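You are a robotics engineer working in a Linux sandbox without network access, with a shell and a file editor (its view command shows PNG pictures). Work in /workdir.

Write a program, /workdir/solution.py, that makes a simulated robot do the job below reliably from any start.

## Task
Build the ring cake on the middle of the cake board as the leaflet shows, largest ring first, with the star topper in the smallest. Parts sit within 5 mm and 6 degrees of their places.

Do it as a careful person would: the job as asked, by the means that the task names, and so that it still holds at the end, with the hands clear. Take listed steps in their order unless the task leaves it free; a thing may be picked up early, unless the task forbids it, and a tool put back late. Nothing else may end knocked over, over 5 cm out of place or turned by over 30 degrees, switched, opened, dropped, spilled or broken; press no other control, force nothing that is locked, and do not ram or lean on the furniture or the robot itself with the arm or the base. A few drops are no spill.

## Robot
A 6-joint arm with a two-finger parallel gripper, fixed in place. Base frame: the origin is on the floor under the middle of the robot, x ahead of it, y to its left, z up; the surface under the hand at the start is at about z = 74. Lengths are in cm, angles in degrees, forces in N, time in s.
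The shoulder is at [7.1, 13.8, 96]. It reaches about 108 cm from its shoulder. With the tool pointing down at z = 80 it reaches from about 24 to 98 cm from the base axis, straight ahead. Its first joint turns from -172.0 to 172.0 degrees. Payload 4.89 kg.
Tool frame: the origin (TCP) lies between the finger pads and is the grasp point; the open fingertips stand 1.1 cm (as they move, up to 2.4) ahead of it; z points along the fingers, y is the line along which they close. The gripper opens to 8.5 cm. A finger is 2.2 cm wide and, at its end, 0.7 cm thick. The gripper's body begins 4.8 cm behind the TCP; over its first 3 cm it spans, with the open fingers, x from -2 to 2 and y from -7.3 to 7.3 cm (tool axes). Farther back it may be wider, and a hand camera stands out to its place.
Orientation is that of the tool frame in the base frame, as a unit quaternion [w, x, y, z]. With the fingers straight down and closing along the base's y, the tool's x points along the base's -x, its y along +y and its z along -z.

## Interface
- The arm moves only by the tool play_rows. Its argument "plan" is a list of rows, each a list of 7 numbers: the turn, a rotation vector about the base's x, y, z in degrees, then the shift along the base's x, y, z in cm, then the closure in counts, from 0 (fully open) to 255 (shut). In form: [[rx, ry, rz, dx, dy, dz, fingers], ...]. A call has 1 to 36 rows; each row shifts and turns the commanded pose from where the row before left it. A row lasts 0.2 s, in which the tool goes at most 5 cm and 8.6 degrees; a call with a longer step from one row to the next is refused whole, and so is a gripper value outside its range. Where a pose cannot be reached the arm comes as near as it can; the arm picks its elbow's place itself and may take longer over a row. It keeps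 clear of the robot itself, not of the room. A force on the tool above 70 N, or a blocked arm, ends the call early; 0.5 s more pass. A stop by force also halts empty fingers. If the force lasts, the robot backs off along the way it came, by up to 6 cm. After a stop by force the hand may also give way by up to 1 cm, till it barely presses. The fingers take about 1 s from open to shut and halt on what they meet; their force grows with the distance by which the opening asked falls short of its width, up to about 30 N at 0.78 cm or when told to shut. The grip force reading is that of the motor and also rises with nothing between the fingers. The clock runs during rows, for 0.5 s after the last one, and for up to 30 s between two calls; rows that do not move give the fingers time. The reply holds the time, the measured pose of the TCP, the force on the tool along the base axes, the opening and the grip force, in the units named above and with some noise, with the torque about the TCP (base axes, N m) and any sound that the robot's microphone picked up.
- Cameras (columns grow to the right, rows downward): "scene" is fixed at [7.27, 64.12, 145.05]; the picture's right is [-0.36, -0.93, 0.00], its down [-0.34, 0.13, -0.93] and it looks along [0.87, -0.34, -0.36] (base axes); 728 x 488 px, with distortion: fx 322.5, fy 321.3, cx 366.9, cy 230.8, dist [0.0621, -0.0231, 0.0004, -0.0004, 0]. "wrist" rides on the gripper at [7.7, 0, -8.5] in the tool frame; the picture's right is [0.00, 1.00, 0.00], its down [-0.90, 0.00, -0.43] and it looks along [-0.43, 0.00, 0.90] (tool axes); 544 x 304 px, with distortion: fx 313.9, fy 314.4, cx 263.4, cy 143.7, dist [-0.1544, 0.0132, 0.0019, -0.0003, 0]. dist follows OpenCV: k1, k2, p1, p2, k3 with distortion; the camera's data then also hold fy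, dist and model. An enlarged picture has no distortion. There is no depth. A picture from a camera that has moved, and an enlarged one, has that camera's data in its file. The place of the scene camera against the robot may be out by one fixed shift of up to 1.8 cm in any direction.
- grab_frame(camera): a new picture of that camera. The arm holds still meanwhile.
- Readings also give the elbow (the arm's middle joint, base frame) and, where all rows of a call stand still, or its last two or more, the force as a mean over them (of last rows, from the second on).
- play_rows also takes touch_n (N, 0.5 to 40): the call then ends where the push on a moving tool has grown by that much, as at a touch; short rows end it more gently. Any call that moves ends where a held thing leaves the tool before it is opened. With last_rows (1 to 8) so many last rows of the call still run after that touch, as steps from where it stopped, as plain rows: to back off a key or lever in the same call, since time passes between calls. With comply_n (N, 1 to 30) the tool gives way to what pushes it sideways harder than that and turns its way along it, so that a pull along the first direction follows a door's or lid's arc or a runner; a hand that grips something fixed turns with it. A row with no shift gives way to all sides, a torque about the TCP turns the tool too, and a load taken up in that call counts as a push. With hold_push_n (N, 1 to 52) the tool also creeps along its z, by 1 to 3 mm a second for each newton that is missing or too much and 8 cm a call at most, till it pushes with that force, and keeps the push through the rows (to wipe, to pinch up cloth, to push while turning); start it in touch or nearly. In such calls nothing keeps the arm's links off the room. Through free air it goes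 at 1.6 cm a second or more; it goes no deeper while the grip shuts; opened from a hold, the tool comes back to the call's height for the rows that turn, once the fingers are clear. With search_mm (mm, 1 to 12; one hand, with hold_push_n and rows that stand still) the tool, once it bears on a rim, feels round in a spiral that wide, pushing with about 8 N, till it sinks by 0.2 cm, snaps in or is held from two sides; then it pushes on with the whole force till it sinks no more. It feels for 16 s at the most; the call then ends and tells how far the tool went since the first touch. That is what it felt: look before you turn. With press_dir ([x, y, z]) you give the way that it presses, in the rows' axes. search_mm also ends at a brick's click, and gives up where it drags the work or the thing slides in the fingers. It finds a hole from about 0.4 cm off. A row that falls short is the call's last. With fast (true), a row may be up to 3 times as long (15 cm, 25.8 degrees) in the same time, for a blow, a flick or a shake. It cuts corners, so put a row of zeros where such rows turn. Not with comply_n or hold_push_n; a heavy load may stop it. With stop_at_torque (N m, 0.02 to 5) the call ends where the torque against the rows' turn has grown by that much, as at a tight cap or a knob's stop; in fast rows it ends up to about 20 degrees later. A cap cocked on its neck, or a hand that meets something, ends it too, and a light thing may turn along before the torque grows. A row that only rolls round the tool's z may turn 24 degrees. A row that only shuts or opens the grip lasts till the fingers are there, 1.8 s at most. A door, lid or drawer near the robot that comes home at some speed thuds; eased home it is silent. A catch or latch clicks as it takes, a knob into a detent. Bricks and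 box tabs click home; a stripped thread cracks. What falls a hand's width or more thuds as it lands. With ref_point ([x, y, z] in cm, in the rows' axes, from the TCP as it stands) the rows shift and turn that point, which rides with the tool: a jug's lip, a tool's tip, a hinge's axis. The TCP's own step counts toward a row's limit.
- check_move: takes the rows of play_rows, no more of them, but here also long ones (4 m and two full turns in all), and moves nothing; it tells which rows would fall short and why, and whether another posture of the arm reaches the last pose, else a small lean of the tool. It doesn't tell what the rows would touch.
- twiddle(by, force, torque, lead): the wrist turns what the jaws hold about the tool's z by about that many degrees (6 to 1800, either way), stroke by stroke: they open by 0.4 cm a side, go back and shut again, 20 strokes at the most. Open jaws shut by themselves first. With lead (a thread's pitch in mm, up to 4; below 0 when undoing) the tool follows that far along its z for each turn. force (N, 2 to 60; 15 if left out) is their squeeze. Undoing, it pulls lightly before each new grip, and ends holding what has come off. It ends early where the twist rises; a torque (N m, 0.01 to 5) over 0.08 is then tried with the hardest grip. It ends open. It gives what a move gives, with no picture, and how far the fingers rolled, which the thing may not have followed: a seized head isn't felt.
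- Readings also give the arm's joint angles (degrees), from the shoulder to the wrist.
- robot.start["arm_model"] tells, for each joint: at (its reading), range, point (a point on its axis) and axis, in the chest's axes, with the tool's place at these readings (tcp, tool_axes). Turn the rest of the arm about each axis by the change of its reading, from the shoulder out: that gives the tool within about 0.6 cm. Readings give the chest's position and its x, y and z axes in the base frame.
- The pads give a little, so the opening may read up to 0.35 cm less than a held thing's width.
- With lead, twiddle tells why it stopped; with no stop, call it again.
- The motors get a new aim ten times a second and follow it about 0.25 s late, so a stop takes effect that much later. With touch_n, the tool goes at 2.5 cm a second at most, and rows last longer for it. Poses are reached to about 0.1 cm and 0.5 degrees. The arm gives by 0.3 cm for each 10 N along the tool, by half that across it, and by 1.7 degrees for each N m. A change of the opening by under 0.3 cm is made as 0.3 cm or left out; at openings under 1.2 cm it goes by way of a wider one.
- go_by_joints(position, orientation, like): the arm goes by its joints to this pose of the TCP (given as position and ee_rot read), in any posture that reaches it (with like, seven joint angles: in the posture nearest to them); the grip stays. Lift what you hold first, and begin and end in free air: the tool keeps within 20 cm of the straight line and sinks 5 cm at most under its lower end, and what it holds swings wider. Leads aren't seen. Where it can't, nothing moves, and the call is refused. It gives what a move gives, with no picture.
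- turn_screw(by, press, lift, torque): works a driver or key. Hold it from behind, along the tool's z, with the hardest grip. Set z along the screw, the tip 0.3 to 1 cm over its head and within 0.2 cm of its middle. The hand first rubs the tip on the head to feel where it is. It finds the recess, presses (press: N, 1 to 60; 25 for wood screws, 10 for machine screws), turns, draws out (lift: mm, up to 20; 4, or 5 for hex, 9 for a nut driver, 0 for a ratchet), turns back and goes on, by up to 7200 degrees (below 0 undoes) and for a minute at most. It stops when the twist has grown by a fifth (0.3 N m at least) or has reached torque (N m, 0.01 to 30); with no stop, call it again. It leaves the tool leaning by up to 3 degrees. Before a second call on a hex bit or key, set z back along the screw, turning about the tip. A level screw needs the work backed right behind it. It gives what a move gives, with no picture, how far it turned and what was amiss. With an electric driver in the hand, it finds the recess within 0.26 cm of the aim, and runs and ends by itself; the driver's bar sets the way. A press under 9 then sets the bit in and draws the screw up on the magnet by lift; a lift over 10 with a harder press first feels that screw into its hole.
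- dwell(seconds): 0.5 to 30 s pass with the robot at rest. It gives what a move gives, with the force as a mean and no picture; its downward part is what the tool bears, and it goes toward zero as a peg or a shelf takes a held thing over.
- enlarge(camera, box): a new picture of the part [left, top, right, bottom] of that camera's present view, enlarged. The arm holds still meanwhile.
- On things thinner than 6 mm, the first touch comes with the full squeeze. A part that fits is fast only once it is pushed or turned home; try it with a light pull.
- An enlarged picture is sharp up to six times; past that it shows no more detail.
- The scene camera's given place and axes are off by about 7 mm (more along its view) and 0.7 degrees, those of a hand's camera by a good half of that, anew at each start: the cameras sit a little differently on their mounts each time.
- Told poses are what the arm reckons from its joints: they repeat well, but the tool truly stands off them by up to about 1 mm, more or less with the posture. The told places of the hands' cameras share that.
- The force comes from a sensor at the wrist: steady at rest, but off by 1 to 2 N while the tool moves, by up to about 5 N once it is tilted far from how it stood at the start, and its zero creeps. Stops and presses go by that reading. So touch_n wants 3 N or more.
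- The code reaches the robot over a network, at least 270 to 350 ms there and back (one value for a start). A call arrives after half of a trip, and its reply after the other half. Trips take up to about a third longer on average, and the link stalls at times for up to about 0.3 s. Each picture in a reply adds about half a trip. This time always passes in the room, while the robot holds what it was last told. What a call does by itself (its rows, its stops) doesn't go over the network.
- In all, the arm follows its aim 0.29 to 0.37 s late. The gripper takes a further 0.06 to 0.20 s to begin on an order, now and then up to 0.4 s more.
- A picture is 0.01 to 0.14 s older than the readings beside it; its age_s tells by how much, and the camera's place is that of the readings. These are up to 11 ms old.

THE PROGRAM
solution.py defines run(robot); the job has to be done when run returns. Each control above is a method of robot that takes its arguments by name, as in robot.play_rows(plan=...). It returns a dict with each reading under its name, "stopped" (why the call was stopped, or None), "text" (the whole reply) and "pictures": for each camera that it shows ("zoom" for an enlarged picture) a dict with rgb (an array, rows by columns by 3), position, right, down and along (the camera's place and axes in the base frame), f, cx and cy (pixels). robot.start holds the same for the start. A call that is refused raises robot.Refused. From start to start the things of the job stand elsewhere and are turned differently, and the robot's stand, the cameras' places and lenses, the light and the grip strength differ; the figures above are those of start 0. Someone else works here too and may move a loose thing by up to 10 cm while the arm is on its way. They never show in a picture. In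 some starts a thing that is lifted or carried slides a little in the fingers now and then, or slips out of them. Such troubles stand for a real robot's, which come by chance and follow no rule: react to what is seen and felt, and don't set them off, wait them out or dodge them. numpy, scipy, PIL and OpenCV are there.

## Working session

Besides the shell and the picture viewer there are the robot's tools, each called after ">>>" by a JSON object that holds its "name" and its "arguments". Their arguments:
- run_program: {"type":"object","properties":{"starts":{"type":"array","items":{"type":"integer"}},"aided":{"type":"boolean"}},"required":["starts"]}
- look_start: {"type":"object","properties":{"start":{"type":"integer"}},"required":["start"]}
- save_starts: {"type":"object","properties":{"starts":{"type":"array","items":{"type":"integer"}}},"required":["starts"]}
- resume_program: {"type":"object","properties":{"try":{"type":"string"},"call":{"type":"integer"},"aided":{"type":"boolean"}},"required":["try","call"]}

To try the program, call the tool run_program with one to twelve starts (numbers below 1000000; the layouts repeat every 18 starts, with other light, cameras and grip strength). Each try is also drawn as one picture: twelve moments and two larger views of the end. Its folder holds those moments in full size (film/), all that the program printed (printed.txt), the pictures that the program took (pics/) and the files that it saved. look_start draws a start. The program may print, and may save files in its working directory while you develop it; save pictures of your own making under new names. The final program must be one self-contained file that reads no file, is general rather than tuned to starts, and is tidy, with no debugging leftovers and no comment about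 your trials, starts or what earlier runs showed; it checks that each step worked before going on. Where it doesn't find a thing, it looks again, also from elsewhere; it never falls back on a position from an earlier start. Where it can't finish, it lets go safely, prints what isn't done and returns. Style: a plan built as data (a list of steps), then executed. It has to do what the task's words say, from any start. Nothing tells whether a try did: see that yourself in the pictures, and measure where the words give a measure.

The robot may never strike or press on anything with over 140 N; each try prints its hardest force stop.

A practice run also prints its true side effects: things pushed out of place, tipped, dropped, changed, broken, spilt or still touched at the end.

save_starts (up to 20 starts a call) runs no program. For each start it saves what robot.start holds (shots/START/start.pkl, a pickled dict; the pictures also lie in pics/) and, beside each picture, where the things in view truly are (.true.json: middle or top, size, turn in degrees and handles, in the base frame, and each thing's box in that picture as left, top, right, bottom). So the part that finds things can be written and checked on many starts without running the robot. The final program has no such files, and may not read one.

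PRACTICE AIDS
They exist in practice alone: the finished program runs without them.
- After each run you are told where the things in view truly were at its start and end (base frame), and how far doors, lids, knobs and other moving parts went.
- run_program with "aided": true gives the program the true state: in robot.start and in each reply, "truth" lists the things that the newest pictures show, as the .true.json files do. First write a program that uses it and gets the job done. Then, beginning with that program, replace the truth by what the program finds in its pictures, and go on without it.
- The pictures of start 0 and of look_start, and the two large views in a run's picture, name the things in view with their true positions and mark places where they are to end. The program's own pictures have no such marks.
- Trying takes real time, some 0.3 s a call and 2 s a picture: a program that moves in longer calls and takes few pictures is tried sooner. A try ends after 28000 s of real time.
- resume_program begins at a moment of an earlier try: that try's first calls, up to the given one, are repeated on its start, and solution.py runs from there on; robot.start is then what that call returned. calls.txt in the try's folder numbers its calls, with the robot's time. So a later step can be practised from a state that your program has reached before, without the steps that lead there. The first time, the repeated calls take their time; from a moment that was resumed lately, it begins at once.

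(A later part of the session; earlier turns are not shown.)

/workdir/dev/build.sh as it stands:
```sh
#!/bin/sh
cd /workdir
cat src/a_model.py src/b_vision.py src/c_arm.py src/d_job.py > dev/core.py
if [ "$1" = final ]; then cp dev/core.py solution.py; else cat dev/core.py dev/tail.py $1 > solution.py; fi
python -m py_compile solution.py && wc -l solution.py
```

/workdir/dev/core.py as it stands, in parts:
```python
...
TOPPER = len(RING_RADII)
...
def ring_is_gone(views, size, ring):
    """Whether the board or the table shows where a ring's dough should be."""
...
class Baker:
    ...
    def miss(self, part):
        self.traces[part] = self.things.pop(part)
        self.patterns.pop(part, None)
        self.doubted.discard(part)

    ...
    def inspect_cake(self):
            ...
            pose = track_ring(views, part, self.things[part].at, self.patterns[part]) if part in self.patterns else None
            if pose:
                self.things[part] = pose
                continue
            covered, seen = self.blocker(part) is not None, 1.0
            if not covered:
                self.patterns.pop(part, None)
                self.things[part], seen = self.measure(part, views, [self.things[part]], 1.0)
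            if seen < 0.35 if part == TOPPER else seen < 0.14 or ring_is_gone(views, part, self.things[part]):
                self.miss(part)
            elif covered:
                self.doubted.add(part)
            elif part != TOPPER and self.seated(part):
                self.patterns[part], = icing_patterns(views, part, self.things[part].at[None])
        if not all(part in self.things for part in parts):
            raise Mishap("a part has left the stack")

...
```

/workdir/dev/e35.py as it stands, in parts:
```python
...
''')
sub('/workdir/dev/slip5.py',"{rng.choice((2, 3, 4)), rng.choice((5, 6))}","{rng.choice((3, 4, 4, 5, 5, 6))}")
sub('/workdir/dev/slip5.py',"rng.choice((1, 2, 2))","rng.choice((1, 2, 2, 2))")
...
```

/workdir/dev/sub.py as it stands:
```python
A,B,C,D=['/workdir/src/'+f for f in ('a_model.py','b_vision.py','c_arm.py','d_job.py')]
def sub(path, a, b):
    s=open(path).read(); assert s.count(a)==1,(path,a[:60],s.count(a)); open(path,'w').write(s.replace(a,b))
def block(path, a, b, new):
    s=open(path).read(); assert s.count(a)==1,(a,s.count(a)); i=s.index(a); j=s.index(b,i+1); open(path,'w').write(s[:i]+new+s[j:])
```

```bash
cd /workdir; sed -n 300,660p src/d_job.py; cat dev/tail.py
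```

```text
            pose, seen = self.fit(part, [view], Pose((*pose.at[:2], guess.at[2]), guess.turn), steady, 0.5)
            if pose.distance(guess) < 0.25:
                pose = pose.shifted((guess.at - pose.at) / 2)
        if seen >= 0.45:
            self.held = part, self.arm.pose.inv() * pose
        return seen >= 0.45

    # ------------------------------------------------------------ moving about

    def travel(self, goal, exact=True):
        """Goes over all that is in the way: low with a load, and high with an empty hand.

        A goal that is not exact is raised clear of things and drawn within reach.
        """
        arm, pace = self.arm, 2.0 if self.held else 4.0
        goal = goal if exact else arm.within_reach(goal)
        path = arm.between(arm.pose, goal, pace)
        cloud = hand_cloud(arm.opening)
        if self.held:
            cloud = np.vstack([cloud, self.held[1].apply(CLOUDS[self.held[0]][::3])])
            lowest = min(arm.pose.at[2], goal.at[2])
        else:
            lowest = max(arm.pose.at[2], goal.at[2], self.table + 12.5 * (flat_length(goal.at - arm.pose.at) > 5))
        needed = np.full(len(path), lowest)
        if self.clutter is not None:
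            ground = self.ground(1.6)
            for index, pose in enumerate(path):
                points = arm.bulk(pose, cloud)
                height = pose.at[2] + (ground[self.chart.cells(points)] - points[:, 2]).max() + 1.3
                needed[max(index - 1, 0):index + 2] = np.maximum(needed[max(index - 1, 0):index + 2], height)
            goal = goal if exact else arm.within_reach(goal.shifted(max(0, height - goal.at[2]) * UP))
        heights = np.minimum(np.maximum.accumulate(needed), np.maximum.accumulate(needed[::-1])[::-1])
        path = [arm.pose, *(Pose((*pose.at[:2], z), pose.turn) for pose, z in zip(path, heights)), goal]
        arm.follow([arm.within_reach(step) for ends in zip(path, path[1:]) for step in arm.between(*ends, pace)[1:]], pace + 0.2)

    def crowding(self, opening, without, brushing=np.inf):
        """A measure of how little room the hand has at a pose.

        It is infinite where the hand would touch something, or the price of brushing if only a finger would.
        """
        cloud, grounds = hand_cloud(opening), [self.ground(margin, without) for margin in (0.25, 0.5, 0.75, 1.0, 1.5)]

        def measure(tool):
            points = self.arm.bulk(tool, cloud)
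            cells = self.chart.cells(points)
            clear = [points[:, 2] > ground[cells] - 0.05 for ground in grounds]
            if clear[0].all():
                return -sum(map(np.all, clear))
            return brushing if clear[0][(tool.at - points) @ tool.axis > 2].all() else np.inf

        return measure

    def choose_grip(self, part, seats):
        """The grip that suits the arm best and has the most room, of those that can bring the part into a seat; None if none can."""
        thing = self.things[part]
        grips = list(ring_grips(part, thing.tilt > 10) if part != TOPPER else body_grips() if self.fallen(part) else star_grips())
        crowding = {opening: self.crowding(opening, part) for opening in {grip.opening for grip in grips}}

        def cost(grip):
            tool = thing * grip.tool
            failures = sum(tool.distance(other) < 2 and (tool.turn * other.turn.inv()).magnitude() < 0.5 for other in self.failed_grasps)
            return self.arm.strain(tool) + crowding[grip.opening](tool) + 2.0 * failures

        for price, grip in sorted(((cost(grip), grip) for grip in grips), key=lambda entry: entry[0]):
            if price < np.inf and any(self.arm.strain(seat * grip.tool) + crowding[grip.opening](seat * grip.tool) < np.inf for seat in seats):
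                return grip
        return None

    def choose_seat(self, seats):
        """The seat into which the held part is most easily put."""
        crowding = self.crowding(self.arm.opening + 1.0, None, brushing=20)

        def cost(seat):
            tool = self.tool_for(seat)
            return self.arm.strain(tool) + crowding(tool) + abs(wrap(tool.yaw - self.arm.pose.yaw)) / 120

        best = min(seats, key=cost)
        if cost(best) == np.inf:
            raise Mishap("the place is out of reach")
        return best

    def tool_for(self, seat, above=0.0):
        return (seat * self.held[1].inv()).shifted(above * UP)

    # ------------------------------------------------------------ handling a part

    def check_hold(self):
        if not self.arm.holds():
            raise Mishap("the part slipped out of the fingers")

    def check_part(self, part, leeway):
        """Makes sure that a part that rests level on the table is still where it was, and refines its place."""
        thing = self.things[part]
        if self.on_cake(part) or thing.tilt > 10:
            return
        pose, seen = self.fit(part, [self.look()], thing, RESTING)
        if seen < (0.4 if part == TOPPER else 0.3) or pose.distance(thing) > leeway:
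            raise Mishap("the part is not where it was")
        self.things[part] = pose

    def take(self, part, grip, height):
        """Grips a part and lifts it by that height."""
        arm = self.arm
        self.takes += 1
        arm.set_opening(grip.opening)
        self.travel((self.things[part] * grip.tool).backed(stand_off(part)))
        self.check_part(part, 0.8)
        grasp = self.things[part] * grip.tool
        arm.follow([grasp.backed(stand_off(part))])
        if arm.feel(grasp.at - arm.pose.at, 0.2) and arm.pose.distance(grasp) > 0.25:
            self.failed_grasps.append(grasp)
            raise Mishap("a finger touched something on its way in")
        self.check_part(part, 0.35)
        if grip.force:
            arm.pinch(grip.width, grip.force)
        else:
            arm.clamp()
        self.check_hold()
        in_hand = arm.pose.inv() * self.things[part]
        self.miss(part)
        in_hand.at[1] = grip.tool.inv().at[1]
        self.held = part, in_hand
        arm.shift(height * UP, 0.6)
        self.check_hold()

    def bring_near(self, part):
        """Carries the held part low to the side of the board, turned as it is to sit, and looks at it there."""
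        middle = (self.arm.pose * self.held[1]).at
        beside = self.board + (10.5 + SPANS[part]) * unit((middle - self.board) * (1, 1, 0))
        self.travel(self.tool_for(Pose((*beside[:2], middle[2]), self.choose_seat(self.seats(part)).turn)), exact=False)
        if not self.measure_held():
            raise Mishap("the part is not to be seen in the fingers")

    def lower(self, seat, above):
        """Lowers the held part onto a seat without pressing, and with the fingertips clear; tells whether it got down."""
        arm, tool = self.arm, self.tool_for(seat)
        corners = [corner for box in finger_boxes(arm.opening) for corner in itertools.product(*box)]
        tips = tool.apply(corners)[:, 2].min() - (seat.at[2] - HALF_HEIGHTS[self.held[0]])
        tool = tool.shifted(max(0.03, TIP_GAP - tips) * UP)
        for _ in range(2):
            if arm.pose.distance(tool.shifted(above * UP)) > 0.07:
                arm.follow([tool.shifted(above * UP)], 1.0)
        self.check_hold()
        for _ in range(2):
            arm.feel((tool.at[2] - arm.pose.at[2]) * UP, 0.1)
            if arm.pose.at[2] < tool.at[2] + 0.3:
                return True
        return False

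    def release(self, seat):
        part, self.held = self.held[0], None
        self.things[part] = seat
        self.arm.ease_off()
        self.arm.set_opening(self.arm.opening + (2.5 if part == TOPPER else 0.8))
        self.arm.shift(-stand_off(part) * self.arm.pose.axis)

    def park(self):
        """Sets the held part down on the table."""
        seat = self.choose_seat(self.parking(self.held[0]))
        self.travel(self.tool_for(seat, 3.0))
        self.measure_held()
        self.lower(seat, 3.0)
        self.release(seat)

    def set_aside(self, part):
        """Moves a part to a free spot; if it is hemmed in on the cake, the last part there that can be gripped goes first."""
        neighbours = sorted(filter(self.on_cake, self.things), reverse=True) if self.on_cake(part) else []
        for each in (part, *neighbours):
            if grip := self.choose_grip(each, self.parking(each)):
                self.take(each, grip, 2.5)
                self.park()
                self.survey()
                return
        raise Mishap("there is no room or reach for the hand")

    def put_on_cake(self, part, grip):
        """Moves a part into its place, from the table or from where it sits amiss."""
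        above = PEG_LENGTH + 1.8 if part == TOPPER else 1.3
        nearly = self.in_stack(part)
        self.take(part, grip, above if nearly else 2.5)
        if not nearly and not self.fallen(part):
            self.bring_near(part)
        seat = self.choose_seat(self.seats(part))
        self.travel(self.tool_for(seat, above))
        self.check_board(self.look())
        if part == TOPPER and not self.measure_held():
            raise Mishap("the topper is not to be seen in the fingers")
        if not self.lower(seat, above) and part == TOPPER:
            raise Mishap("the peg does not go into the ring")
        self.release(seat)
        self.seatings[part] += 1
        self.inspect_cake()

    def let_go(self):
        """Sets down what is still held, and lifts the open hand clear."""
        arm = self.arm
        if self.held and arm.holds():
            self.park()
        elif self.held:
            self.traces[self.held[0]], self.held = arm.pose * self.held[1], None
            arm.set_opening(arm.opening + 1.0)
        arm.shift(-2.0 * arm.pose.axis)
        self.travel(Pose((*arm.pose.at[:2], self.table + 32), about("z", arm.pose.yaw) * DOWN), exact=False)
        arm.set_opening(FULL_OPENING)

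    def put_down_here(self):
        if self.held:
            self.arm.feel((self.table + 3 - self.arm.pose.at[2]) * UP)
            self.release(self.arm.pose * self.held[1])

    def give_up(self):
        """Lets go safely: a part that can't be set aside is lowered until it touches something."""
        for step in (self.let_go, self.put_down_here, self.let_go):
            with contextlib.suppress(Mishap, self.robot.Refused):
                step()

    # ------------------------------------------------------------ the steps

    def board_sightings(self):
        """Rough places of the board: from the scene camera, then from a sweep with the wrist camera."""
        z, shoulder = TABLE_GUESS + BOARD_HEIGHT, self.arm.shoulder
        chart = Chart(shoulder, 110, 0.5)
        yield spot_board([View(self.robot.start["pictures"]["scene"])], chart, z)
        for angle, radius in itertools.product(SEARCH_BEARINGS, (45, 68)):
            self.travel(Pose((*shoulder[:2], z), about("z", angle)) * Pose((radius, 0, 34), DOWN), exact=False)
            yield spot_board([self.look()], chart, z)
            yield spot_board([View(self.robot.grab_frame(camera="scene")["pictures"]["scene"])], chart, z)

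    def find_board(self):
        for rough in self.board_sightings():
            if rough is None:
                continue
            self.board, self.heading = rough, bearing(rough - self.arm.shoulder)
            view, = self.tour([(-6, 0, 31, 0)])
            middle = spot_board([view], Chart(rough, 25), rough[2])
            if middle is not None:
                around = view.pixels(middle + 10 * circle(90))
                around = around[sample(view.clear, around, 0) > 0]
                self.white = np.median([sample(plane, around) for plane in np.moveaxis(view.colour, 2, 0)], axis=1) * WHITE_OVER_TABLE
                view.set_white(self.white)
                self.board = middle
                if self.locate_board([view]):
                    return
        self.board = None
        raise Mishap("no cake board is to be seen")

    def calibrate(self):
        """Feels the board's height, and works out how the wrist camera sits."""
        arm, tip = self.arm, fingertip_reach(0.0)
        if not self.locate_board(self.tour([(-4, 0, 20, 0)])):
            self.find_board()
        touched = self.board
        arm.set_opening(0.0)
        self.travel(Pose(self.board + (tip + 2.5) * UP, arm.pose.turn), exact=False)
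        for depth in (5.0, 1.0):
            if not arm.feel(-depth * UP, depth / 30):
                raise Mishap("the board was not felt")
            self.board = np.r_[self.board[:2], arm.pose.at[2] - tip + 0.04]
            arm.shift(0.5 * UP)
        arm.shift(3 * UP)
        arm.set_opening(FULL_OPENING)
        views = self.tour(MOUNT_VIEWS)
        mount = fit_mount(views, self.board)
        if mount is None or not self.locate_board(views) or flat_length(self.board - touched) > 4:
            raise Mishap("the board was not seen to stay in place")
        self.mount = mount

    def survey(self):
        """Finds the board, the parts and all that is in the way, from new viewpoints each time."""
        shift = next(self.survey_shifts)
        views = self.tour(np.add(SURVEY_VIEWS, shift))
        if not self.locate_board(views, 25):
            raise Mishap("the cake board is not to be seen")
        self.chart = chart = Chart(self.board, 56)
        self.heading = table_front(views, chart, self.table, bearing(self.board - self.arm.shoulder))
        for part in [part for part in self.things if not self.in_stack(part)]:
            self.miss(part)
        hints = [(TOPPER, spot_topper(views, chart, self.table + HALF_HEIGHTS[TOPPER]))]
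        for size, guess in spot_rings(views, chart, self.table + RING_HEIGHT / 2, set(range(TOPPER)) - set(self.things)).items():
            ring, seen = self.measure(size, views, [guess])
            if seen >= 0.2 and ring.tilt < 2:
                self.things[size] = ring
            hints.append((size, guess.at))
        self.map_clutter(views)
        hints += [(part, pose.at) for part, pose in self.traces.items()]
        for part, place in sorted(hints, key=lambda hint: -hint[0]):
            if part not in self.things and place is not None:
                self.search(part, place, shift[3])
        self.inspect_cake()
        self.map_clutter(views)

    def map_clutter(self, views):
        self.clutter = clutter_heights(views, self.chart, self.table, self.clouds() + [self.board + BOARD_CLOUD])

    def build(self, last):
        """Brings the parts up to this one into their places, lowest first.

        What is in the way is set aside, as is a ring that leans, or a part that can't go to its place in one grip.
        """
        while amiss := [part for part in range(last + 1) if not self.seated(part)]:
            part, blocker = amiss[0], self.blocker(amiss[0])
            if self.takes >= MOST_TAKES:
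                raise Mishap("the parts do not stay in their places")
            if blocker is not None:
                self.set_aside(blocker)
            elif part not in self.things:
                raise Mishap("the part is not to be seen")
            elif (part == TOPPER or self.things[part].tilt <= 10) and (grip := self.choose_grip(part, self.seats(part))):
                self.put_on_cake(part, grip)
            else:
                self.set_aside(part)

    def withdraw(self):
        self.build(TOPPER)
        self.check_board(*self.tour([(-22, 0, 31, 0)]))

    def look_afresh(self):
        self.let_go()
        if self.clutter is not None:
            self.survey()


PLAN = [
    ("find the cake board", Baker.find_board, ()),
    ("feel the board and calibrate the camera", Baker.calibrate, ()),
    ("find the rings and the topper", Baker.survey, ()),
    *[(f"stack ring {size + 1}", Baker.build, (size,)) for size in range(TOPPER)],
    ("set the star topper", Baker.build, (TOPPER,)),
    ("take the hand away", Baker.withdraw, ()),
]
TRIES = 10


def attempt(baker, step, arguments):
    """Tries a step, looking afresh after each mishap; tells what stopped it, or None if it is done."""
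    trouble = None
    for _ in range(TRIES):
        try:
            if trouble:
                baker.look_afresh()
            step(baker, *arguments)
            return None
        except (Mishap, baker.robot.Refused) as mishap:
            trouble = mishap
    return trouble


def run(robot):
    baker = Baker(robot)
    for index, (name, step, arguments) in enumerate(PLAN):
        trouble = attempt(baker, step, arguments)
        if trouble:
            baker.give_up()
            print(f"Could not {name}: {trouble}. Not done: {'; '.join(entry[0] for entry in PLAN[index:])}.")
            return
    print("The ring cake is built.")


# ======== development wrapper ========
import pickle, time, traceback
np.set_printoptions(precision=2, suppress=True, linewidth=200)
Pose.__repr__ = lambda p: 'P(%s y%.0f t%.1f)' % (p.at, wrap(p.yaw), p.tilt)
View.__repr__ = lambda v: 'V'
np.set_printoptions(legacy='1.25')
_DS = [13.2, 11.9, 10.6, 9.3, 8.0, 6.7, 5.4]
class _Rec:
    def __init__(s, robot):
        s.r = robot; s.start = robot.start; s.Refused = robot.Refused; s.calls = []; s.truth = {}; s.clock = 0; s.lines = []; s.depth = 0; s.brief = []
    def __getattr__(s, name):
        def call(**k):
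            if time.time() - _T0 > 3600: raise RuntimeError('dev time cap')
            r = getattr(s.r, name)(**k); s.calls.append((name, k, r)); s.clock = r.get('clock', s.clock)
            if r.get('stopped') and 'as much as' not in r['stopped'] or r.get('heard') or any('out of reach' in key for key in r): _log('!! %s %s %s' % (r.get('stopped'), r.get('heard'), [key for key in r if 'reach' in key]))
            for t in r.get('truth') or []:
                key = int(np.argmin([abs(d - max(t['size'])) for d in _DS])) if t['name'] == 'almond ring' else 7 if t['name'] == 'star topper' else t['name']
                old = s.truth.get(key)
                if old is None or np.linalg.norm(np.subtract(old['centre'], t['centre'])) > 0.05 or old.get('tilt') != t.get('tilt'):
                    if old: _log('   truth %s %s yaw %s tilt %s' % (key, t['centre'], t.get('yaw'), t.get('tilt')))
                s.truth[key] = t
            return r
        return call
_R = None
def _log(text):
    _R.lines.append('%3d %5.0f %s%s' % (len(_R.calls), _R.clock, '  ' * _R.depth, text))
def _trace(owner, name, before=False, extra=lambda a: ''):
    f = getattr(owner, name) if owner else globals()[name]
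    def g(*a, **k):
        args = [x for x in a[bool(owner):] if isinstance(x, (int, float, str, Pose))]
        if before: _log('> %s %s' % (name, args))
        _R.depth += before
        try: r = f(*a, **k)
        except Mishap as e:
            if not hasattr(e, 'seen'): e.seen = 1; _log('MISHAP in %s: %s' % (name, e)); _R.brief.append('%s%s@%d:%s' % (name, args[:1] if args and not isinstance(args[0], Pose) else '', len(_R.calls), str(e)[:40]))
            raise
        finally: _R.depth -= before
        if name not in ('play', 'check_hold', 'check_part', 'check_board') and (not before or r is not None or extra(a)): _log('%s %s -> %s %s' % (name, args, r, extra(a)))
        return r
    setattr(owner, name, g) if owner else globals().__setitem__(name, g)
for _n in 'find_board build put_on_cake set_aside take park bring_near let_go release search'.split(): _trace(Baker, _n, True)
_trace(Baker, 'calibrate', True, lambda a: '%s %s' % (a[0].board, a[0].mount))
_trace(Baker, 'survey', True, lambda a: '%s %.1f %s' % (a[0].board, a[0].heading, a[0].things))
_trace(Baker, 'inspect_cake', True, lambda a: ' '.join('%d:%.2f' % (p, np.linalg.norm(a[0].things[p].at - a[0].place(p))) for p in sorted(a[0].things) if a[0].on_cake(p)) + ' doubt %s' % sorted(a[0].doubted))
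_trace(Baker, 'locate_board', False, lambda a: a[0].board)
_trace(Baker, 'measure_held', False, lambda a: (a[0].held, a[0].arm.pose * a[0].held[1], a[0].arm.squeeze))
_trace(Baker, 'lower', False, lambda a: (a[0].arm.pose * a[0].held[1], a[0].arm.squeeze))
for _n in 'choose_grip choose_seat fit measure check_part check_board check_hold'.split(): _trace(Baker, _n)
_trace(Arm, 'pinch', False, lambda a: (a[0].asked, a[0].opening, a[0].squeeze))
_trace(Arm, 'play')
PLAN = [(n, getattr(Baker, f.__name__), a) for n, f, a in PLAN]
_run = run
def run(robot):
    global _R, _T0
    _T0 = time.time()
    _R = _Rec(robot); t0 = time.time()
    try: _run(_R)
    except Exception:
        _log(traceback.format_exc()); print(traceback.format_exc()[-250:])
    print('takes', sum('> take ' in l for l in _R.lines), _R.brief, '%.0fs' % (time.time() - t0))
    if getattr(robot, 'replay', False) is not True:
        open('log.txt', 'w').write('\n'.join(_R.lines) + '\n'); pickle.dump((robot.start, _R.calls), open('calls.pkl', 'wb'))
```

```bash
cd /workdir; cp -r src dev/src_v5; cat > /tmp/e.py <<'EOF'
import sys; sys.path.insert(0,'/workdir/dev')
from sub import *
sub(D,'''            if seen < 0.35 if part == TOPPER else seen < 0.14 or ring_is_gone(views, part, self.things[part]):
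                self.miss(part)
''','''            gone = part != TOPPER and ring_is_gone(views, part, self.things[part])
            if gone or seen < (0.35 if part == TOPPER else 0.14):
                self.miss(part)
''')
EOF
python /tmp/e.py; dev/build.sh; python -m pyflakes dev/core.py 2>/dev/null | head; awk 'length>140' dev/core.py | wc -l
```

```text
1495 solution.py
3
```

>>> {"name": "run_program", "arguments": {"starts": [100,101,102,103,104,105,106,107,108]}}

```text
start 100: the program ran to its end; ended at 721 s after 376 calls; force stops 0; side effects: none; picture: runs/035_start100/film.png
truly, at the start (base frame, cm): cake board middle [40.3, -65.8, 74.6], turned -135.0 degrees; almond ring middle [61.0, -53.4, 74.7], turned -39.0 degrees; almond ring middle [29.6, -81.5, 74.7], turned -21.0 degrees; almond ring middle [17.9, -67.2, 74.7], turned 29.0 degrees; almond ring middle [40.2, -42.6, 74.7], turned 50.0 degrees; almond ring middle [26.2, -55.9, 74.7], turned 79.0 degrees; almond ring middle [51.7, -36.0, 74.7], turned -76.0 degrees; almond ring middle [34.6, -50.8, 74.7], turned 133.0 degrees; star topper middle [15.4, -89.0, 78.0], turned 49.0 degrees; red tape gun middle [67.4, -32.0, 76.9], turned -45.0 degrees; brown carton right bottom flap middle [73.4, -11.1, 74.4], turned to -0.0 degrees (shut 90.0, open 0.0); brown carton right wall middle [79.2, -17.0, 74.4], turned to 2.0 degrees (shut 90.0, open 0.0); brown carton back bottom flap middle [75.6, -8.4, 75.1], turned to 0.0 degrees (shut 90.0, open 0.0); brown carton back wall middle [81.7, -14.5, 75.1], turned to 178.0 degrees (shut 90.0, open 0.0); brown carton right top flap middle [85.0, -22.8, 74.4], turned to -0.0 degrees (shut 90.0, open 0.0); brown carton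 back top flap middle [87.8, -20.6, 75.1], turned to 0.0 degrees (shut 90.0, open 0.0)
truly, at the end (base frame, cm): cake board middle [48.6, -66.4, 74.6], turned -135.0 degrees; almond ring middle [48.6, -66.4, 75.9], turned -39.0 degrees; almond ring middle [48.6, -66.5, 77.4], turned -21.0 degrees; almond ring middle [48.6, -66.4, 78.9], turned 29.0 degrees; almond ring middle [48.5, -66.4, 80.4], turned 50.0 degrees; almond ring middle [48.7, -66.5, 81.9], turned 78.0 degrees; almond ring middle [48.7, -66.4, 83.4], turned -76.0 degrees; almond ring middle [48.6, -66.4, 84.9], turned 134.0 degrees; star topper middle [48.6, -66.5, 88.5], turned 45.0 degrees
truly, parts that move: brown carton right bottom flap turns from 90 (shut) to 0 (open) degrees: -0 at the start, -0 to -0 on the way, -0 at the end; brown carton right wall turns from 90 (shut) to 0 (open) degrees: 2 at the start, 2 to 2 on the way, 2 at the end; brown carton back bottom flap turns from 90 (shut) to 0 (open) degrees: 0 at the start, 0 to 0 on the way, 0 at the end; brown carton back wall turns from 90 (shut) to 0 (open) degrees: 178 at the start, 178 to 178 on the way, 178 at the end; brown carton right top flap turns from 90 (shut) to 0 (open) degrees: -0 at the start, -0 to -0 on the way, -0 at the end; brown carton back top flap turns from 90 (shut) to 0 (open) degrees: 0 at the start, 0 to 0 on the way, 0 at the end
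The ring cake is built.
takes 8 ['calibrate@22:the board was not seen to stay in place', 'set_aside[5]@247:there is no room or reach for the hand'] 634s

start 101: the program ran to its end; ended at 608 s after 325 calls; force stops 0; side effects: none; picture: runs/035_start101/film.png
truly, at the start (base frame, cm): cake board middle [40.3, -51.6, 74.6], turned -135.0 degrees; almond ring middle [56.8, -41.6, 74.7], turned -43.0 degrees; almond ring middle [33.1, -73.9, 74.7], turned 8.0 degrees; almond ring middle [21.3, -56.0, 74.7], turned 32.0 degrees; almond ring middle [42.9, -31.5, 74.7], turned 45.0 degrees; almond ring middle [26.2, -41.7, 74.7], turned 79.0 degrees; almond ring middle [50.6, -22.5, 74.7], turned 122.0 degrees; almond ring middle [34.6, -36.6, 74.7], turned 141.0 degrees; star topper middle [23.5, -82.2, 78.0], turned -3.0 degrees; topper rest middle [17.2, -67.0, 74.8], turned -45.0 degrees
truly, at the end (base frame, cm): cake board middle [40.3, -51.6, 74.6], turned -135.0 degrees; almond ring middle [40.3, -51.6, 75.9], turned -42.0 degrees; almond ring middle [40.4, -51.7, 77.4], turned 9.0 degrees; almond ring middle [40.4, -51.8, 78.9], turned 32.0 degrees; almond ring middle [40.4, -51.7, 80.4], turned 46.0 degrees; almond ring middle [40.3, -51.7, 81.9], turned 80.0 degrees; almond ring middle [40.4, -51.7, 83.4], turned 121.0 degrees; almond ring middle [40.4, -51.7, 84.9], turned 141.0 degrees; star topper middle [40.5, -51.7, 88.5], turned 45.0 degrees; topper rest middle [17.2, -67.0, 74.8], turned -45.0 degrees
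truly, parts that move: brown carton back bottom flap turns from 90 (shut) to 0 (open) degrees: 0 at the start, 0 to 0 on the way, 0 at the end; brown carton back wall turns from 90 (shut) to 0 (open) degrees: 178 at the start, 178 to 178 on the way, 178 at the end; brown carton back top flap turns from 90 (shut) to 0 (open) degrees: 0 at the start, 0 to 0 on the way, 0 at the end; brown carton right wall turns from 90 (shut) to 0 (open) degrees: 2 at the start, 2 to 2 on the way, 2 at the end
The ring cake is built.
takes 8 [] 557s

start 102: the program ran to its end; ended at 804 s after 412 calls; force stops 0; side effects: none; picture: runs/035_start102/film.png
truly, at the start (base frame, cm): cake board middle [82.3, -16.9, 74.6], turned -90.0 degrees; almond ring middle [86.9, 5.3, 74.7], turned 1.0 degrees; almond ring middle [85.9, -39.6, 74.7], turned 24.0 degrees; almond ring middle [64.9, -35.0, 74.7], turned 71.0 degrees; almond ring middle [66.6, -2.5, 74.7], turned 0.0 degrees; almond ring middle [63.0, -21.0, 74.7], turned 124.0 degrees; almond ring middle [70.8, 11.8, 74.7], turned 153.0 degrees; almond ring middle [62.0, -11.5, 74.7], turned -174.0 degrees; star topper middle [66.0, -48.4, 78.0], turned 133.0 degrees
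truly, at the end (base frame, cm): cake board middle [82.3, -16.9, 74.6], turned -90.0 degrees; almond ring middle [82.3, -16.9, 75.9], turned 1.0 degrees; almond ring middle [82.4, -16.9, 77.4], turned 23.0 degrees; almond ring middle [82.3, -16.9, 78.9], turned 72.0 degrees; almond ring middle [82.4, -16.9, 80.4], turned -2.0 degrees; almond ring middle [82.4, -16.9, 81.9], turned 122.0 degrees; almond ring middle [82.3, -16.9, 83.4], turned 119.0 degrees; almond ring middle [82.5, -16.9, 84.9], turned 31.0 degrees; star topper middle [82.4, -16.9, 88.5], turned 91.0 degrees; topper rest middle [74.5, -45.2, 74.8], turned 0.0 degrees
truly, parts that move: brown carton right bottom flap turns from 90 (shut) to 0 (open) degrees: -0 at the start, -0 to -0 on the way, -0 at the end; brown carton right wall turns from 90 (shut) to 0 (open) degrees: 2 at the start, 2 to 2 on the way, 2 at the end; brown carton back wall turns from 90 (shut) to 0 (open) degrees: 178 at the start, 178 to 178 on the way, 178 at the end; brown carton back bottom flap turns from 90 (shut) to 0 (open) degrees: 0 at the start, 0 to 0 on the way, 0 at the end; brown carton back top flap turns from 90 (shut) to 0 (open) degrees: 0 at the start, 0 to 0 on the way, 0 at the end; brown carton right top flap turns from 90 (shut) to 0 (open) degrees: -0 at the start, -0 to -0 on the way, -0 at the end
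The ring cake is built.
takes 10 ['inspect_cake@284:a part has left the stack'] 722s

start 103: the program ran to its end; ended at 708 s after 367 calls; force stops 0; side effects: none; picture: runs/035_start103/film.png
truly, at the start (base frame, cm): cake board middle [71.4, -12.4, 74.6], turned -96.0 degrees; almond ring middle [74.5, 8.0, 74.7], turned -7.0 degrees; almond ring middle [75.7, -35.4, 74.7], turned 45.0 degrees; almond ring middle [58.0, -30.5, 74.7], turned 62.0 degrees; almond ring middle [60.7, 3.7, 74.7], turned 89.0 degrees; almond ring middle [53.0, -16.0, 74.7], turned 124.0 degrees; almond ring middle [60.3, 16.8, 74.7], turned 76.0 degrees; almond ring middle [49.4, -6.4, 74.7], turned -174.0 degrees; star topper middle [50.5, -44.0, 78.0], turned -74.0 degrees; topper rest middle [64.5, -40.2, 74.8], turned 0.0 degrees
truly, at the end (base frame, cm): cake board middle [71.4, -12.4, 74.6], turned -96.0 degrees; almond ring middle [71.4, -12.4, 75.9], turned -6.0 degrees; almond ring middle [71.3, -12.4, 77.4], turned 45.0 degrees; almond ring middle [71.3, -12.4, 78.9], turned 61.0 degrees; almond ring middle [71.4, -12.4, 80.4], turned 90.0 degrees; almond ring middle [71.4, -12.4, 81.9], turned 123.0 degrees; almond ring middle [71.5, -12.3, 83.4], turned 78.0 degrees; almond ring middle [71.4, -12.4, 84.9], turned -174.0 degrees; star topper middle [71.3, -12.4, 88.5], turned -90.0 degrees; topper rest middle [64.5, -40.2, 74.8], turned 0.0 degrees
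truly, parts that move: brown carton right bottom flap turns from 90 (shut) to 0 (open) degrees: -0 at the start, -0 to -0 on the way, -0 at the end; brown carton back wall turns from 90 (shut) to 0 (open) degrees: 178 at the start, 178 to 178 on the way, 178 at the end; brown carton back bottom flap turns from 90 (shut) to 0 (open) degrees: 0 at the start, 0 to 0 on the way, 0 at the end; brown carton back top flap turns from 90 (shut) to 0 (open) degrees: 0 at the start, 0 to 0 on the way, 0 at the end; brown carton right wall turns from 90 (shut) to 0 (open) degrees: 2 at the start, 2 to 2 on the way, 2 at the end; brown carton right top flap turns from 90 (shut) to 0 (open) degrees: -0 at the start, -0 to -0 on the way, -0 at the end
The ring cake is built.
takes 9 ['check_part[5]@238:the part is not where it was'] 635s

start 104: the program ran to its end; ended at 670 s after 338 calls; force stops 0; side effects: none; picture: runs/035_start104/film.png
truly, at the start (base frame, cm): cake board middle [71.1, -7.4, 74.6], turned -84.0 degrees; almond ring middle [75.3, 11.7, 74.7], turned 3.0 degrees; almond ring middle [73.5, -26.5, 74.7], turned 31.0 degrees; almond ring middle [58.0, -25.5, 74.7], turned 62.0 degrees; almond ring middle [58.0, 8.5, 74.7], turned 93.0 degrees; almond ring middle [54.4, -11.0, 74.7], turned 125.0 degrees; almond ring middle [52.6, 17.3, 74.7], turned 176.0 degrees; almond ring middle [53.0, -1.2, 74.7], turned -173.0 degrees; star topper middle [62.8, -43.9, 78.0], turned 120.0 degrees; topper rest middle [64.5, -35.2, 74.8], turned 0.0 degrees
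truly, at the end (base frame, cm): cake board middle [71.1, -7.4, 74.6], turned -84.0 degrees; almond ring middle [71.0, -7.4, 75.9], turned 0.0 degrees; almond ring middle [71.2, -7.4, 77.4], turned 31.0 degrees; almond ring middle [71.2, -7.3, 78.9], turned 62.0 degrees; almond ring middle [71.3, -7.3, 80.4], turned 92.0 degrees; almond ring middle [71.3, -7.4, 81.9], turned 123.0 degrees; almond ring middle [71.1, -7.3, 83.4], turned 180.0 degrees; almond ring middle [71.2, -7.4, 84.9], turned -173.0 degrees; star topper middle [71.2, -7.4, 88.5], turned 90.0 degrees; topper rest middle [64.5, -35.2, 74.8], turned 0.0 degrees
truly, parts that move: brown carton back bottom flap turns from 90 (shut) to 0 (open) degrees: 0 at the start, 0 to 0 on the way, 0 at the end; brown carton back wall turns from 90 (shut) to 0 (open) degrees: 178 at the start, 178 to 178 on the way, 178 at the end
The ring cake is built.
takes 8 [] 618s

start 105: the program ran to its end; ended at 830 s after 448 calls; force stops 0; side effects: none; picture: runs/035_start105/film.png
truly, at the start (base frame, cm): cake board middle [85.1, -11.6, 74.6], turned -91.0 degrees; almond ring middle [89.9, 7.8, 74.7], turned -9.0 degrees; almond ring middle [90.4, -31.9, 74.7], turned 43.0 degrees; almond ring middle [70.9, -32.1, 74.7], turned 83.0 degrees; almond ring middle [73.0, 3.5, 74.7], turned 93.0 degrees; almond ring middle [67.8, -17.9, 74.7], turned 119.0 degrees; almond ring middle [76.2, 13.8, 74.7], turned 167.0 degrees; almond ring middle [69.0, -7.5, 74.7], turned 174.0 degrees; star topper middle [77.6, -46.0, 78.0], turned 7.0 degrees
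truly, at the end (base frame, cm): cake board middle [85.1, -11.6, 74.6], turned -91.0 degrees; almond ring middle [85.2, -11.6, 75.9], turned -10.0 degrees; almond ring middle [85.2, -11.6, 77.4], turned 45.0 degrees; almond ring middle [85.1, -11.5, 78.9], turned 84.0 degrees; almond ring middle [85.1, -11.5, 80.4], turned 98.0 degrees; almond ring middle [85.2, -11.5, 81.9], turned 120.0 degrees; almond ring middle [85.3, -11.7, 83.4], turned 167.0 degrees; almond ring middle [85.2, -11.6, 84.9], turned 174.0 degrees; star topper middle [85.2, -11.6, 88.5], turned -91.0 degrees
truly, parts that move: brown carton right bottom flap turns from 90 (shut) to 0 (open) degrees: -0 at the start, -0 to -0 on the way, -0 at the end; brown carton right wall turns from 90 (shut) to 0 (open) degrees: 2 at the start, 2 to 2 on the way, 2 at the end; brown carton right top flap turns from 90 (shut) to 0 (open) degrees: -0 at the start, -0 to -0 on the way, -0 at the end; brown carton back wall turns from 90 (shut) to 0 (open) degrees: 178 at the start, 178 to 178 on the way, 178 at the end; brown carton back bottom flap turns from 90 (shut) to 0 (open) degrees: 0 at the start, 0 to 0 on the way, 0 at the end; brown carton back top flap turns from 90 (shut) to 0 (open) degrees: 0 at the start, 0 to 0 on the way, 0 at the end
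The ring cake is built.
takes 11 [] 769s

start 106: the program ran to its end; ended at 825 s after 420 calls; force stops 0; side effects: none; picture: runs/035_start106/film.png
truly, at the start (base frame, cm): cake board middle [70.7, -12.3, 74.6], turned -90.0 degrees; almond ring middle [75.6, 7.8, 74.7], turned 6.0 degrees; almond ring middle [73.5, -31.4, 74.7], turned 24.0 degrees; almond ring middle [58.0, -30.5, 74.7], turned 62.0 degrees; almond ring middle [61.8, 2.9, 74.7], turned 86.0 degrees; almond ring middle [53.0, -16.0, 74.7], turned 124.0 degrees; almond ring middle [59.6, 17.3, 74.7], turned 147.0 degrees; almond ring middle [50.6, -1.4, 74.7], turned -153.0 degrees; star topper middle [68.5, -47.4, 78.0], turned -114.0 degrees; topper rest middle [64.5, -40.2, 74.8], turned 0.0 degrees
truly, at the end (base frame, cm): cake board middle [70.7, -12.3, 74.6], turned -90.0 degrees; almond ring middle [70.7, -12.4, 75.9], turned 11.0 degrees; almond ring middle [70.7, -12.3, 77.4], turned 23.0 degrees; almond ring middle [70.8, -12.4, 78.9], turned 62.0 degrees; almond ring middle [70.7, -12.3, 80.4], turned 87.0 degrees; almond ring middle [70.7, -12.3, 81.9], turned 124.0 degrees; almond ring middle [70.8, -12.3, 83.4], turned 146.0 degrees; almond ring middle [70.8, -12.3, 84.9], turned -153.0 degrees; star topper middle [70.9, -12.3, 88.5], turned -90.0 degrees; topper rest middle [64.5, -40.2, 74.8], turned 0.0 degrees
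truly, parts that move: brown carton right bottom flap turns from 90 (shut) to 0 (open) degrees: -0 at the start, -0 to -0 on the way, -0 at the end; brown carton right wall turns from 90 (shut) to 0 (open) degrees: 2 at the start, 2 to 2 on the way, 2 at the end; brown carton right top flap turns from 90 (shut) to 0 (open) degrees: -0 at the start, -0 to -0 on the way, -0 at the end; brown carton back wall turns from 90 (shut) to 0 (open) degrees: 178 at the start, 178 to 178 on the way, 178 at the end; brown carton back bottom flap turns from 90 (shut) to 0 (open) degrees: 0 at the start, 0 to 0 on the way, 0 at the end; brown carton back top flap turns from 90 (shut) to 0 (open) degrees: 0 at the start, 0 to 0 on the way, 0 at the end
The ring cake is built.
takes 10 ['check_part[0]@47:the part is not where it was', 'play@271:stopped in row 5: the held thing left th'] 734s

start 107: the program ran to its end; ended at 656 s after 326 calls; force stops 0; side effects: none; picture: runs/035_start107/film.png
truly, at the start (base frame, cm): cake board middle [68.9, -7.0, 74.6], turned -88.0 degrees; almond ring middle [74.6, 12.2, 74.7], turned 5.0 degrees; almond ring middle [74.7, -26.0, 74.7], turned 35.0 degrees; almond ring middle [58.0, -25.5, 74.7], turned 62.0 degrees; almond ring middle [53.0, 9.9, 74.7], turned 75.0 degrees; almond ring middle [53.0, -11.0, 74.7], turned 124.0 degrees; almond ring middle [58.9, 21.3, 74.7], turned 16.0 degrees; almond ring middle [54.4, -1.2, 74.7], turned -169.0 degrees; star topper middle [72.0, -44.1, 78.0], turned -143.0 degrees; leaflet middle [96.8, -3.0, 87.3], turned -85.0 degrees; topper rest middle [64.5, -35.2, 74.8], turned 0.0 degrees; red tape gun middle [65.4, 35.0, 76.9], turned 0.0 degrees
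truly, at the end (base frame, cm): cake board middle [68.9, -7.0, 74.6], turned -88.0 degrees; almond ring middle [68.9, -7.1, 75.9], turned 3.0 degrees; almond ring middle [69.0, -7.0, 77.4], turned 35.0 degrees; almond ring middle [69.0, -7.0, 78.9], turned 62.0 degrees; almond ring middle [68.9, -7.1, 80.4], turned 75.0 degrees; almond ring middle [69.0, -7.0, 81.9], turned 122.0 degrees; almond ring middle [69.0, -6.9, 83.4], turned 15.0 degrees; almond ring middle [69.0, -7.0, 84.9], turned -169.0 degrees; star topper middle [69.0, -6.9, 88.5], turned -90.0 degrees
truly, parts that move: brown carton back top flap turns from 90 (shut) to 0 (open) degrees: 0 at the start, 0 to 0 on the way, 0 at the end; brown carton right bottom flap turns from 90 (shut) to 0 (open) degrees: -0 at the start, -0 to -0 on the way, -0 at the end; brown carton back wall turns from 90 (shut) to 0 (open) degrees: 178 at the start, 178 to 178 on the way, 178 at the end; brown carton back bottom flap turns from 90 (shut) to 0 (open) degrees: 0 at the start, 0 to 0 on the way, 0 at the end
The ring cake is built.
takes 8 [] 600s

start 108: the program ran to its end; ended at 652 s after 328 calls; force stops 0; side effects: none; picture: runs/035_start108/film.png
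truly, at the start (base frame, cm): cake board middle [75.0, -18.0, 74.6], turned -90.0 degrees; almond ring middle [80.9, 4.3, 74.7], turned -9.0 degrees; almond ring middle [79.7, -38.6, 74.7], turned 17.0 degrees; almond ring middle [63.0, -35.5, 74.7], turned 62.0 degrees; almond ring middle [63.0, -1.5, 74.7], turned 93.0 degrees; almond ring middle [58.9, -20.9, 74.7], turned 109.0 degrees; almond ring middle [67.6, 12.0, 74.7], turned 166.0 degrees; almond ring middle [61.1, -10.7, 74.7], turned -176.0 degrees; star topper middle [73.1, -53.5, 78.0], turned 98.0 degrees; topper rest middle [69.5, -45.2, 74.8], turned 0.0 degrees
truly, at the end (base frame, cm): cake board middle [75.0, -18.0, 74.6], turned -90.0 degrees; almond ring middle [75.1, -18.0, 75.9], turned -10.0 degrees; almond ring middle [75.1, -18.0, 77.4], turned 16.0 degrees; almond ring middle [75.1, -18.0, 78.9], turned 62.0 degrees; almond ring middle [75.1, -18.1, 80.4], turned 93.0 degrees; almond ring middle [75.1, -18.1, 81.9], turned 109.0 degrees; almond ring middle [75.1, -17.9, 83.4], turned 166.0 degrees; almond ring middle [75.1, -18.0, 84.9], turned -177.0 degrees; star topper middle [75.1, -17.9, 88.5], turned 90.0 degrees; topper rest middle [69.5, -45.2, 74.8], turned 0.0 degrees
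truly, parts that move: brown carton right bottom flap turns from 90 (shut) to 0 (open) degrees: -0 at the start, -0 to -0 on the way, -0 at the end; brown carton right wall turns from 90 (shut) to 0 (open) degrees: 2 at the start, 2 to 2 on the way, 2 at the end; brown carton back wall turns from 90 (shut) to 0 (open) degrees: 178 at the start, 178 to 178 on the way, 178 at the end; brown carton back top flap turns from 90 (shut) to 0 (open) degrees: 0 at the start, 0 to 0 on the way, 0 at the end; brown carton back bottom flap turns from 90 (shut) to 0 (open) degrees: 0 at the start, 0 to 0 on the way, 0 at the end
The ring cake is built.
takes 8 [] 599s
```

```bash
cd /workdir; cat dev/G.sh; ls runs/035_start100; for s in 100 102 105 106; do echo "=== $s"; grep -nE "MISHAP|!!|> put_on_cake|> set_aside|inspect_cake \[\] ->" runs/035_start$s/log.txt | cut -c1-190; done
```

```text
#!/bin/bash
cut -c1-210 /workdir/runs/$1/log.txt | awk -v a=$2 -v b=$3 '$1>=a && $1<=b' | grep "measure_held\|lower \|choose_grip\|truth ${4:-7}\|pinch\|MISHAP\|!!\|INJ\|measure \[${4:-7}, 1\|> park\|> set_aside\|choose_seat\|inspect_cake \[\] -" | sed -E 's/ +/ /g; s/^ ?([0-9]+) [0-9]+/\1/; s/([0-9]\.[0-9]{2})[0-9]+/\1/g; s/\[\] -> //; s/-> (None|True) //; s/; the commanded.*//' | cut -c1-135
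calls.pkl
calls.txt
film
film.png
log.txt
pics
printed.txt
solution.py
=== 100
5: 22    50   MISHAP in calibrate: the board was not seen to stay in place
57: 67   141   inspect_cake [] -> None  doubt []
61: 67   141   > put_on_cake [0]
81:102   211     inspect_cake [] -> None 0:0.05 doubt []
84:102   211   > put_on_cake [1]
104:138   276     inspect_cake [] -> None 0:0.04 1:0.12 doubt []
107:138   276   > put_on_cake [2]
127:182   354     inspect_cake [] -> None 0:0.03 1:0.10 2:0.09 doubt []
130:182   354   > put_on_cake [3]
150:217   418     inspect_cake [] -> None 0:0.04 1:0.11 2:0.09 3:0.12 doubt []
153:217   418   > put_on_cake [4]
173:247   473     inspect_cake [] -> None 0:0.05 1:0.11 2:0.10 3:0.13 4:0.09 doubt []
176:247   473   > set_aside [5]
178:247   473     MISHAP in set_aside: there is no room or reach for the hand
212:279   533   inspect_cake [] -> None 0:0.04 1:0.11 2:0.09 3:0.12 4:0.10 doubt []
216:279   533   > put_on_cake [5]
236:315   599     inspect_cake [] -> None 0:0.05 1:0.12 2:0.10 3:0.13 4:0.10 5:0.11 doubt []
239:315   599   > put_on_cake [6]
259:347   656     inspect_cake [] -> None 0:0.04 1:0.10 2:0.10 3:0.13 4:0.08 5:0.10 6:0.06 doubt []
262:347   656   > put_on_cake [7]
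301:374   714     inspect_cake [] -> None 0:0.05 1:0.13 2:0.09 3:0.13 4:0.11 5:0.12 6:0.09 7:0.08 doubt []
=== 102
53: 44    94   inspect_cake [] -> None  doubt []
57: 44    94   > put_on_cake [0]
77: 79   168     inspect_cake [] -> None 0:0.04 doubt []
80: 79   168   > put_on_cake [1]
100:115   234     inspect_cake [] -> None 0:0.04 1:0.04 doubt []
103:115   234   > put_on_cake [2]
123:155   308     inspect_cake [] -> None 0:0.04 1:0.06 2:0.06 doubt []
126:155   308   > put_on_cake [3]
146:185   366     inspect_cake [] -> None 0:0.03 1:0.06 2:0.05 3:0.13 doubt []
149:185   366   > put_on_cake [4]
169:220   430     inspect_cake [] -> None 0:0.04 1:0.06 2:0.06 3:0.13 4:0.13 doubt []
172:220   430   > put_on_cake [5]
192:255   497     inspect_cake [] -> None 0:0.06 1:0.05 2:0.03 3:0.12 4:0.14 5:0.11 doubt []
195:255   497   > put_on_cake [6]
214:284   552       MISHAP in inspect_cake: a part has left the stack
245:316   613   inspect_cake [] -> None 0:0.07 1:0.06 2:0.05 3:0.13 4:0.13 5:0.13 doubt []
249:316   613   > put_on_cake [6]
268:349   675     inspect_cake [] -> None 0:0.02 1:0.06 2:0.04 3:0.13 4:0.13 5:0.12 6:0.28 doubt []
270:349   675   > put_on_cake [6]
282:382   736     inspect_cake [] -> None 0:0.06 1:0.05 2:0.02 3:0.11 4:0.12 5:0.15 6:0.05 doubt []
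285:382   736   > put_on_cake [7]
324:410   797     inspect_cake [] -> None 0:0.04 1:0.06 2:0.05 3:0.13 4:0.14 5:0.16 6:0.10 7:0.17 doubt []
=== 105
53: 44    89   inspect_cake [] -> None  doubt []
57: 44    89   > put_on_cake [0]
77: 80   161     inspect_cake [] -> None 0:0.01 doubt []
80: 80   161   > put_on_cake [1]
100:128   243     inspect_cake [] -> None 0:0.03 1:0.06 doubt []
103:128   243   > put_on_cake [2]
123:165   307     inspect_cake [] -> None 0:0.02 1:0.06 2:0.12 doubt []
126:165   307   > put_on_cake [3]
146:202   371     inspect_cake [] -> None 0:0.03 1:0.09 2:0.14 3:0.14 doubt []
149:202   371   > put_on_cake [4]
169:237   431     inspect_cake [] -> None 0:0.02 1:0.06 2:0.12 3:0.53 4:0.12 doubt []
170:237   431   > set_aside [4]
220:291   540       inspect_cake [] -> None 0:0.02 1:0.07 2:0.12 3:0.39 doubt []
223:291   540   > put_on_cake [3]
235:319   591     inspect_cake [] -> None 0:0.03 1:0.07 2:0.12 3:0.13 doubt []
237:319   591   > put_on_cake [4]
257:356   654     inspect_cake [] -> None 0:0.02 1:0.06 2:0.12 3:0.12 4:0.11 doubt []
260:356   654   > put_on_cake [5]
280:390   715     inspect_cake [] -> None 0:0.01 1:0.06 2:0.11 3:0.11 4:0.10 5:0.08 doubt []
283:390   715   > put_on_cake [6]
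303:419   767     inspect_cake [] -> None 0:0.01 1:0.06 2:0.11 3:0.11 4:0.10 5:0.08 6:0.09 doubt []
306:419   767   > put_on_cake [7]
345:446   824     inspect_cake [] -> None 0:0.01 1:0.08 2:0.09 3:0.13 4:0.10 5:0.09 6:0.09 7:0.07 doubt []
=== 106
53: 44    94   inspect_cake [] -> None  doubt []
57: 44    94   > put_on_cake [0]
60: 47   110       MISHAP in check_part: the part is not where it was
108: 72   159   inspect_cake [] -> None  doubt []
112: 72   159   > put_on_cake [0]
132:111   238     inspect_cake [] -> None 0:0.14 doubt []
135:111   238   > put_on_cake [1]
155:145   301     inspect_cake [] -> None 0:0.12 1:0.05 doubt []
158:145   301   > put_on_cake [2]
178:177   362     inspect_cake [] -> None 0:0.13 1:0.05 2:0.06 doubt []
181:177   362   > put_on_cake [3]
201:210   424     inspect_cake [] -> None 0:0.12 1:0.07 2:0.05 3:0.03 doubt []
204:210   424   > put_on_cake [4]
224:247   493     inspect_cake [] -> None 0:0.14 1:0.05 2:0.04 3:0.04 4:0.06 doubt []
227:247   493   > put_on_cake [5]
232:271   538       !! stopped in row 5: the held thing left the tool; the commanded pose is now the measured one None []
233:271   538       MISHAP in play: stopped in row 5: the held thing left the tool; the commanded pose is now the measured one
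277:322   628   inspect_cake [] -> None 0:0.13 1:0.04 2:0.04 3:0.04 4:0.06 doubt []
281:322   628   > put_on_cake [5]
301:360   702     inspect_cake [] -> None 0:0.13 1:0.03 2:0.05 3:0.03 4:0.06 5:0.05 doubt []
304:360   702   > put_on_cake [6]
324:390   758     inspect_cake [] -> None 0:0.13 1:0.06 2:0.06 3:0.03 4:0.08 5:0.04 6:0.16 doubt []
327:390   758   > put_on_cake [7]
366:418   818     inspect_cake [] -> None 0:0.12 1:0.05 2:0.05 3:0.03 4:0.07 5:0.05 6:0.16 7:0.20 doubt []
```

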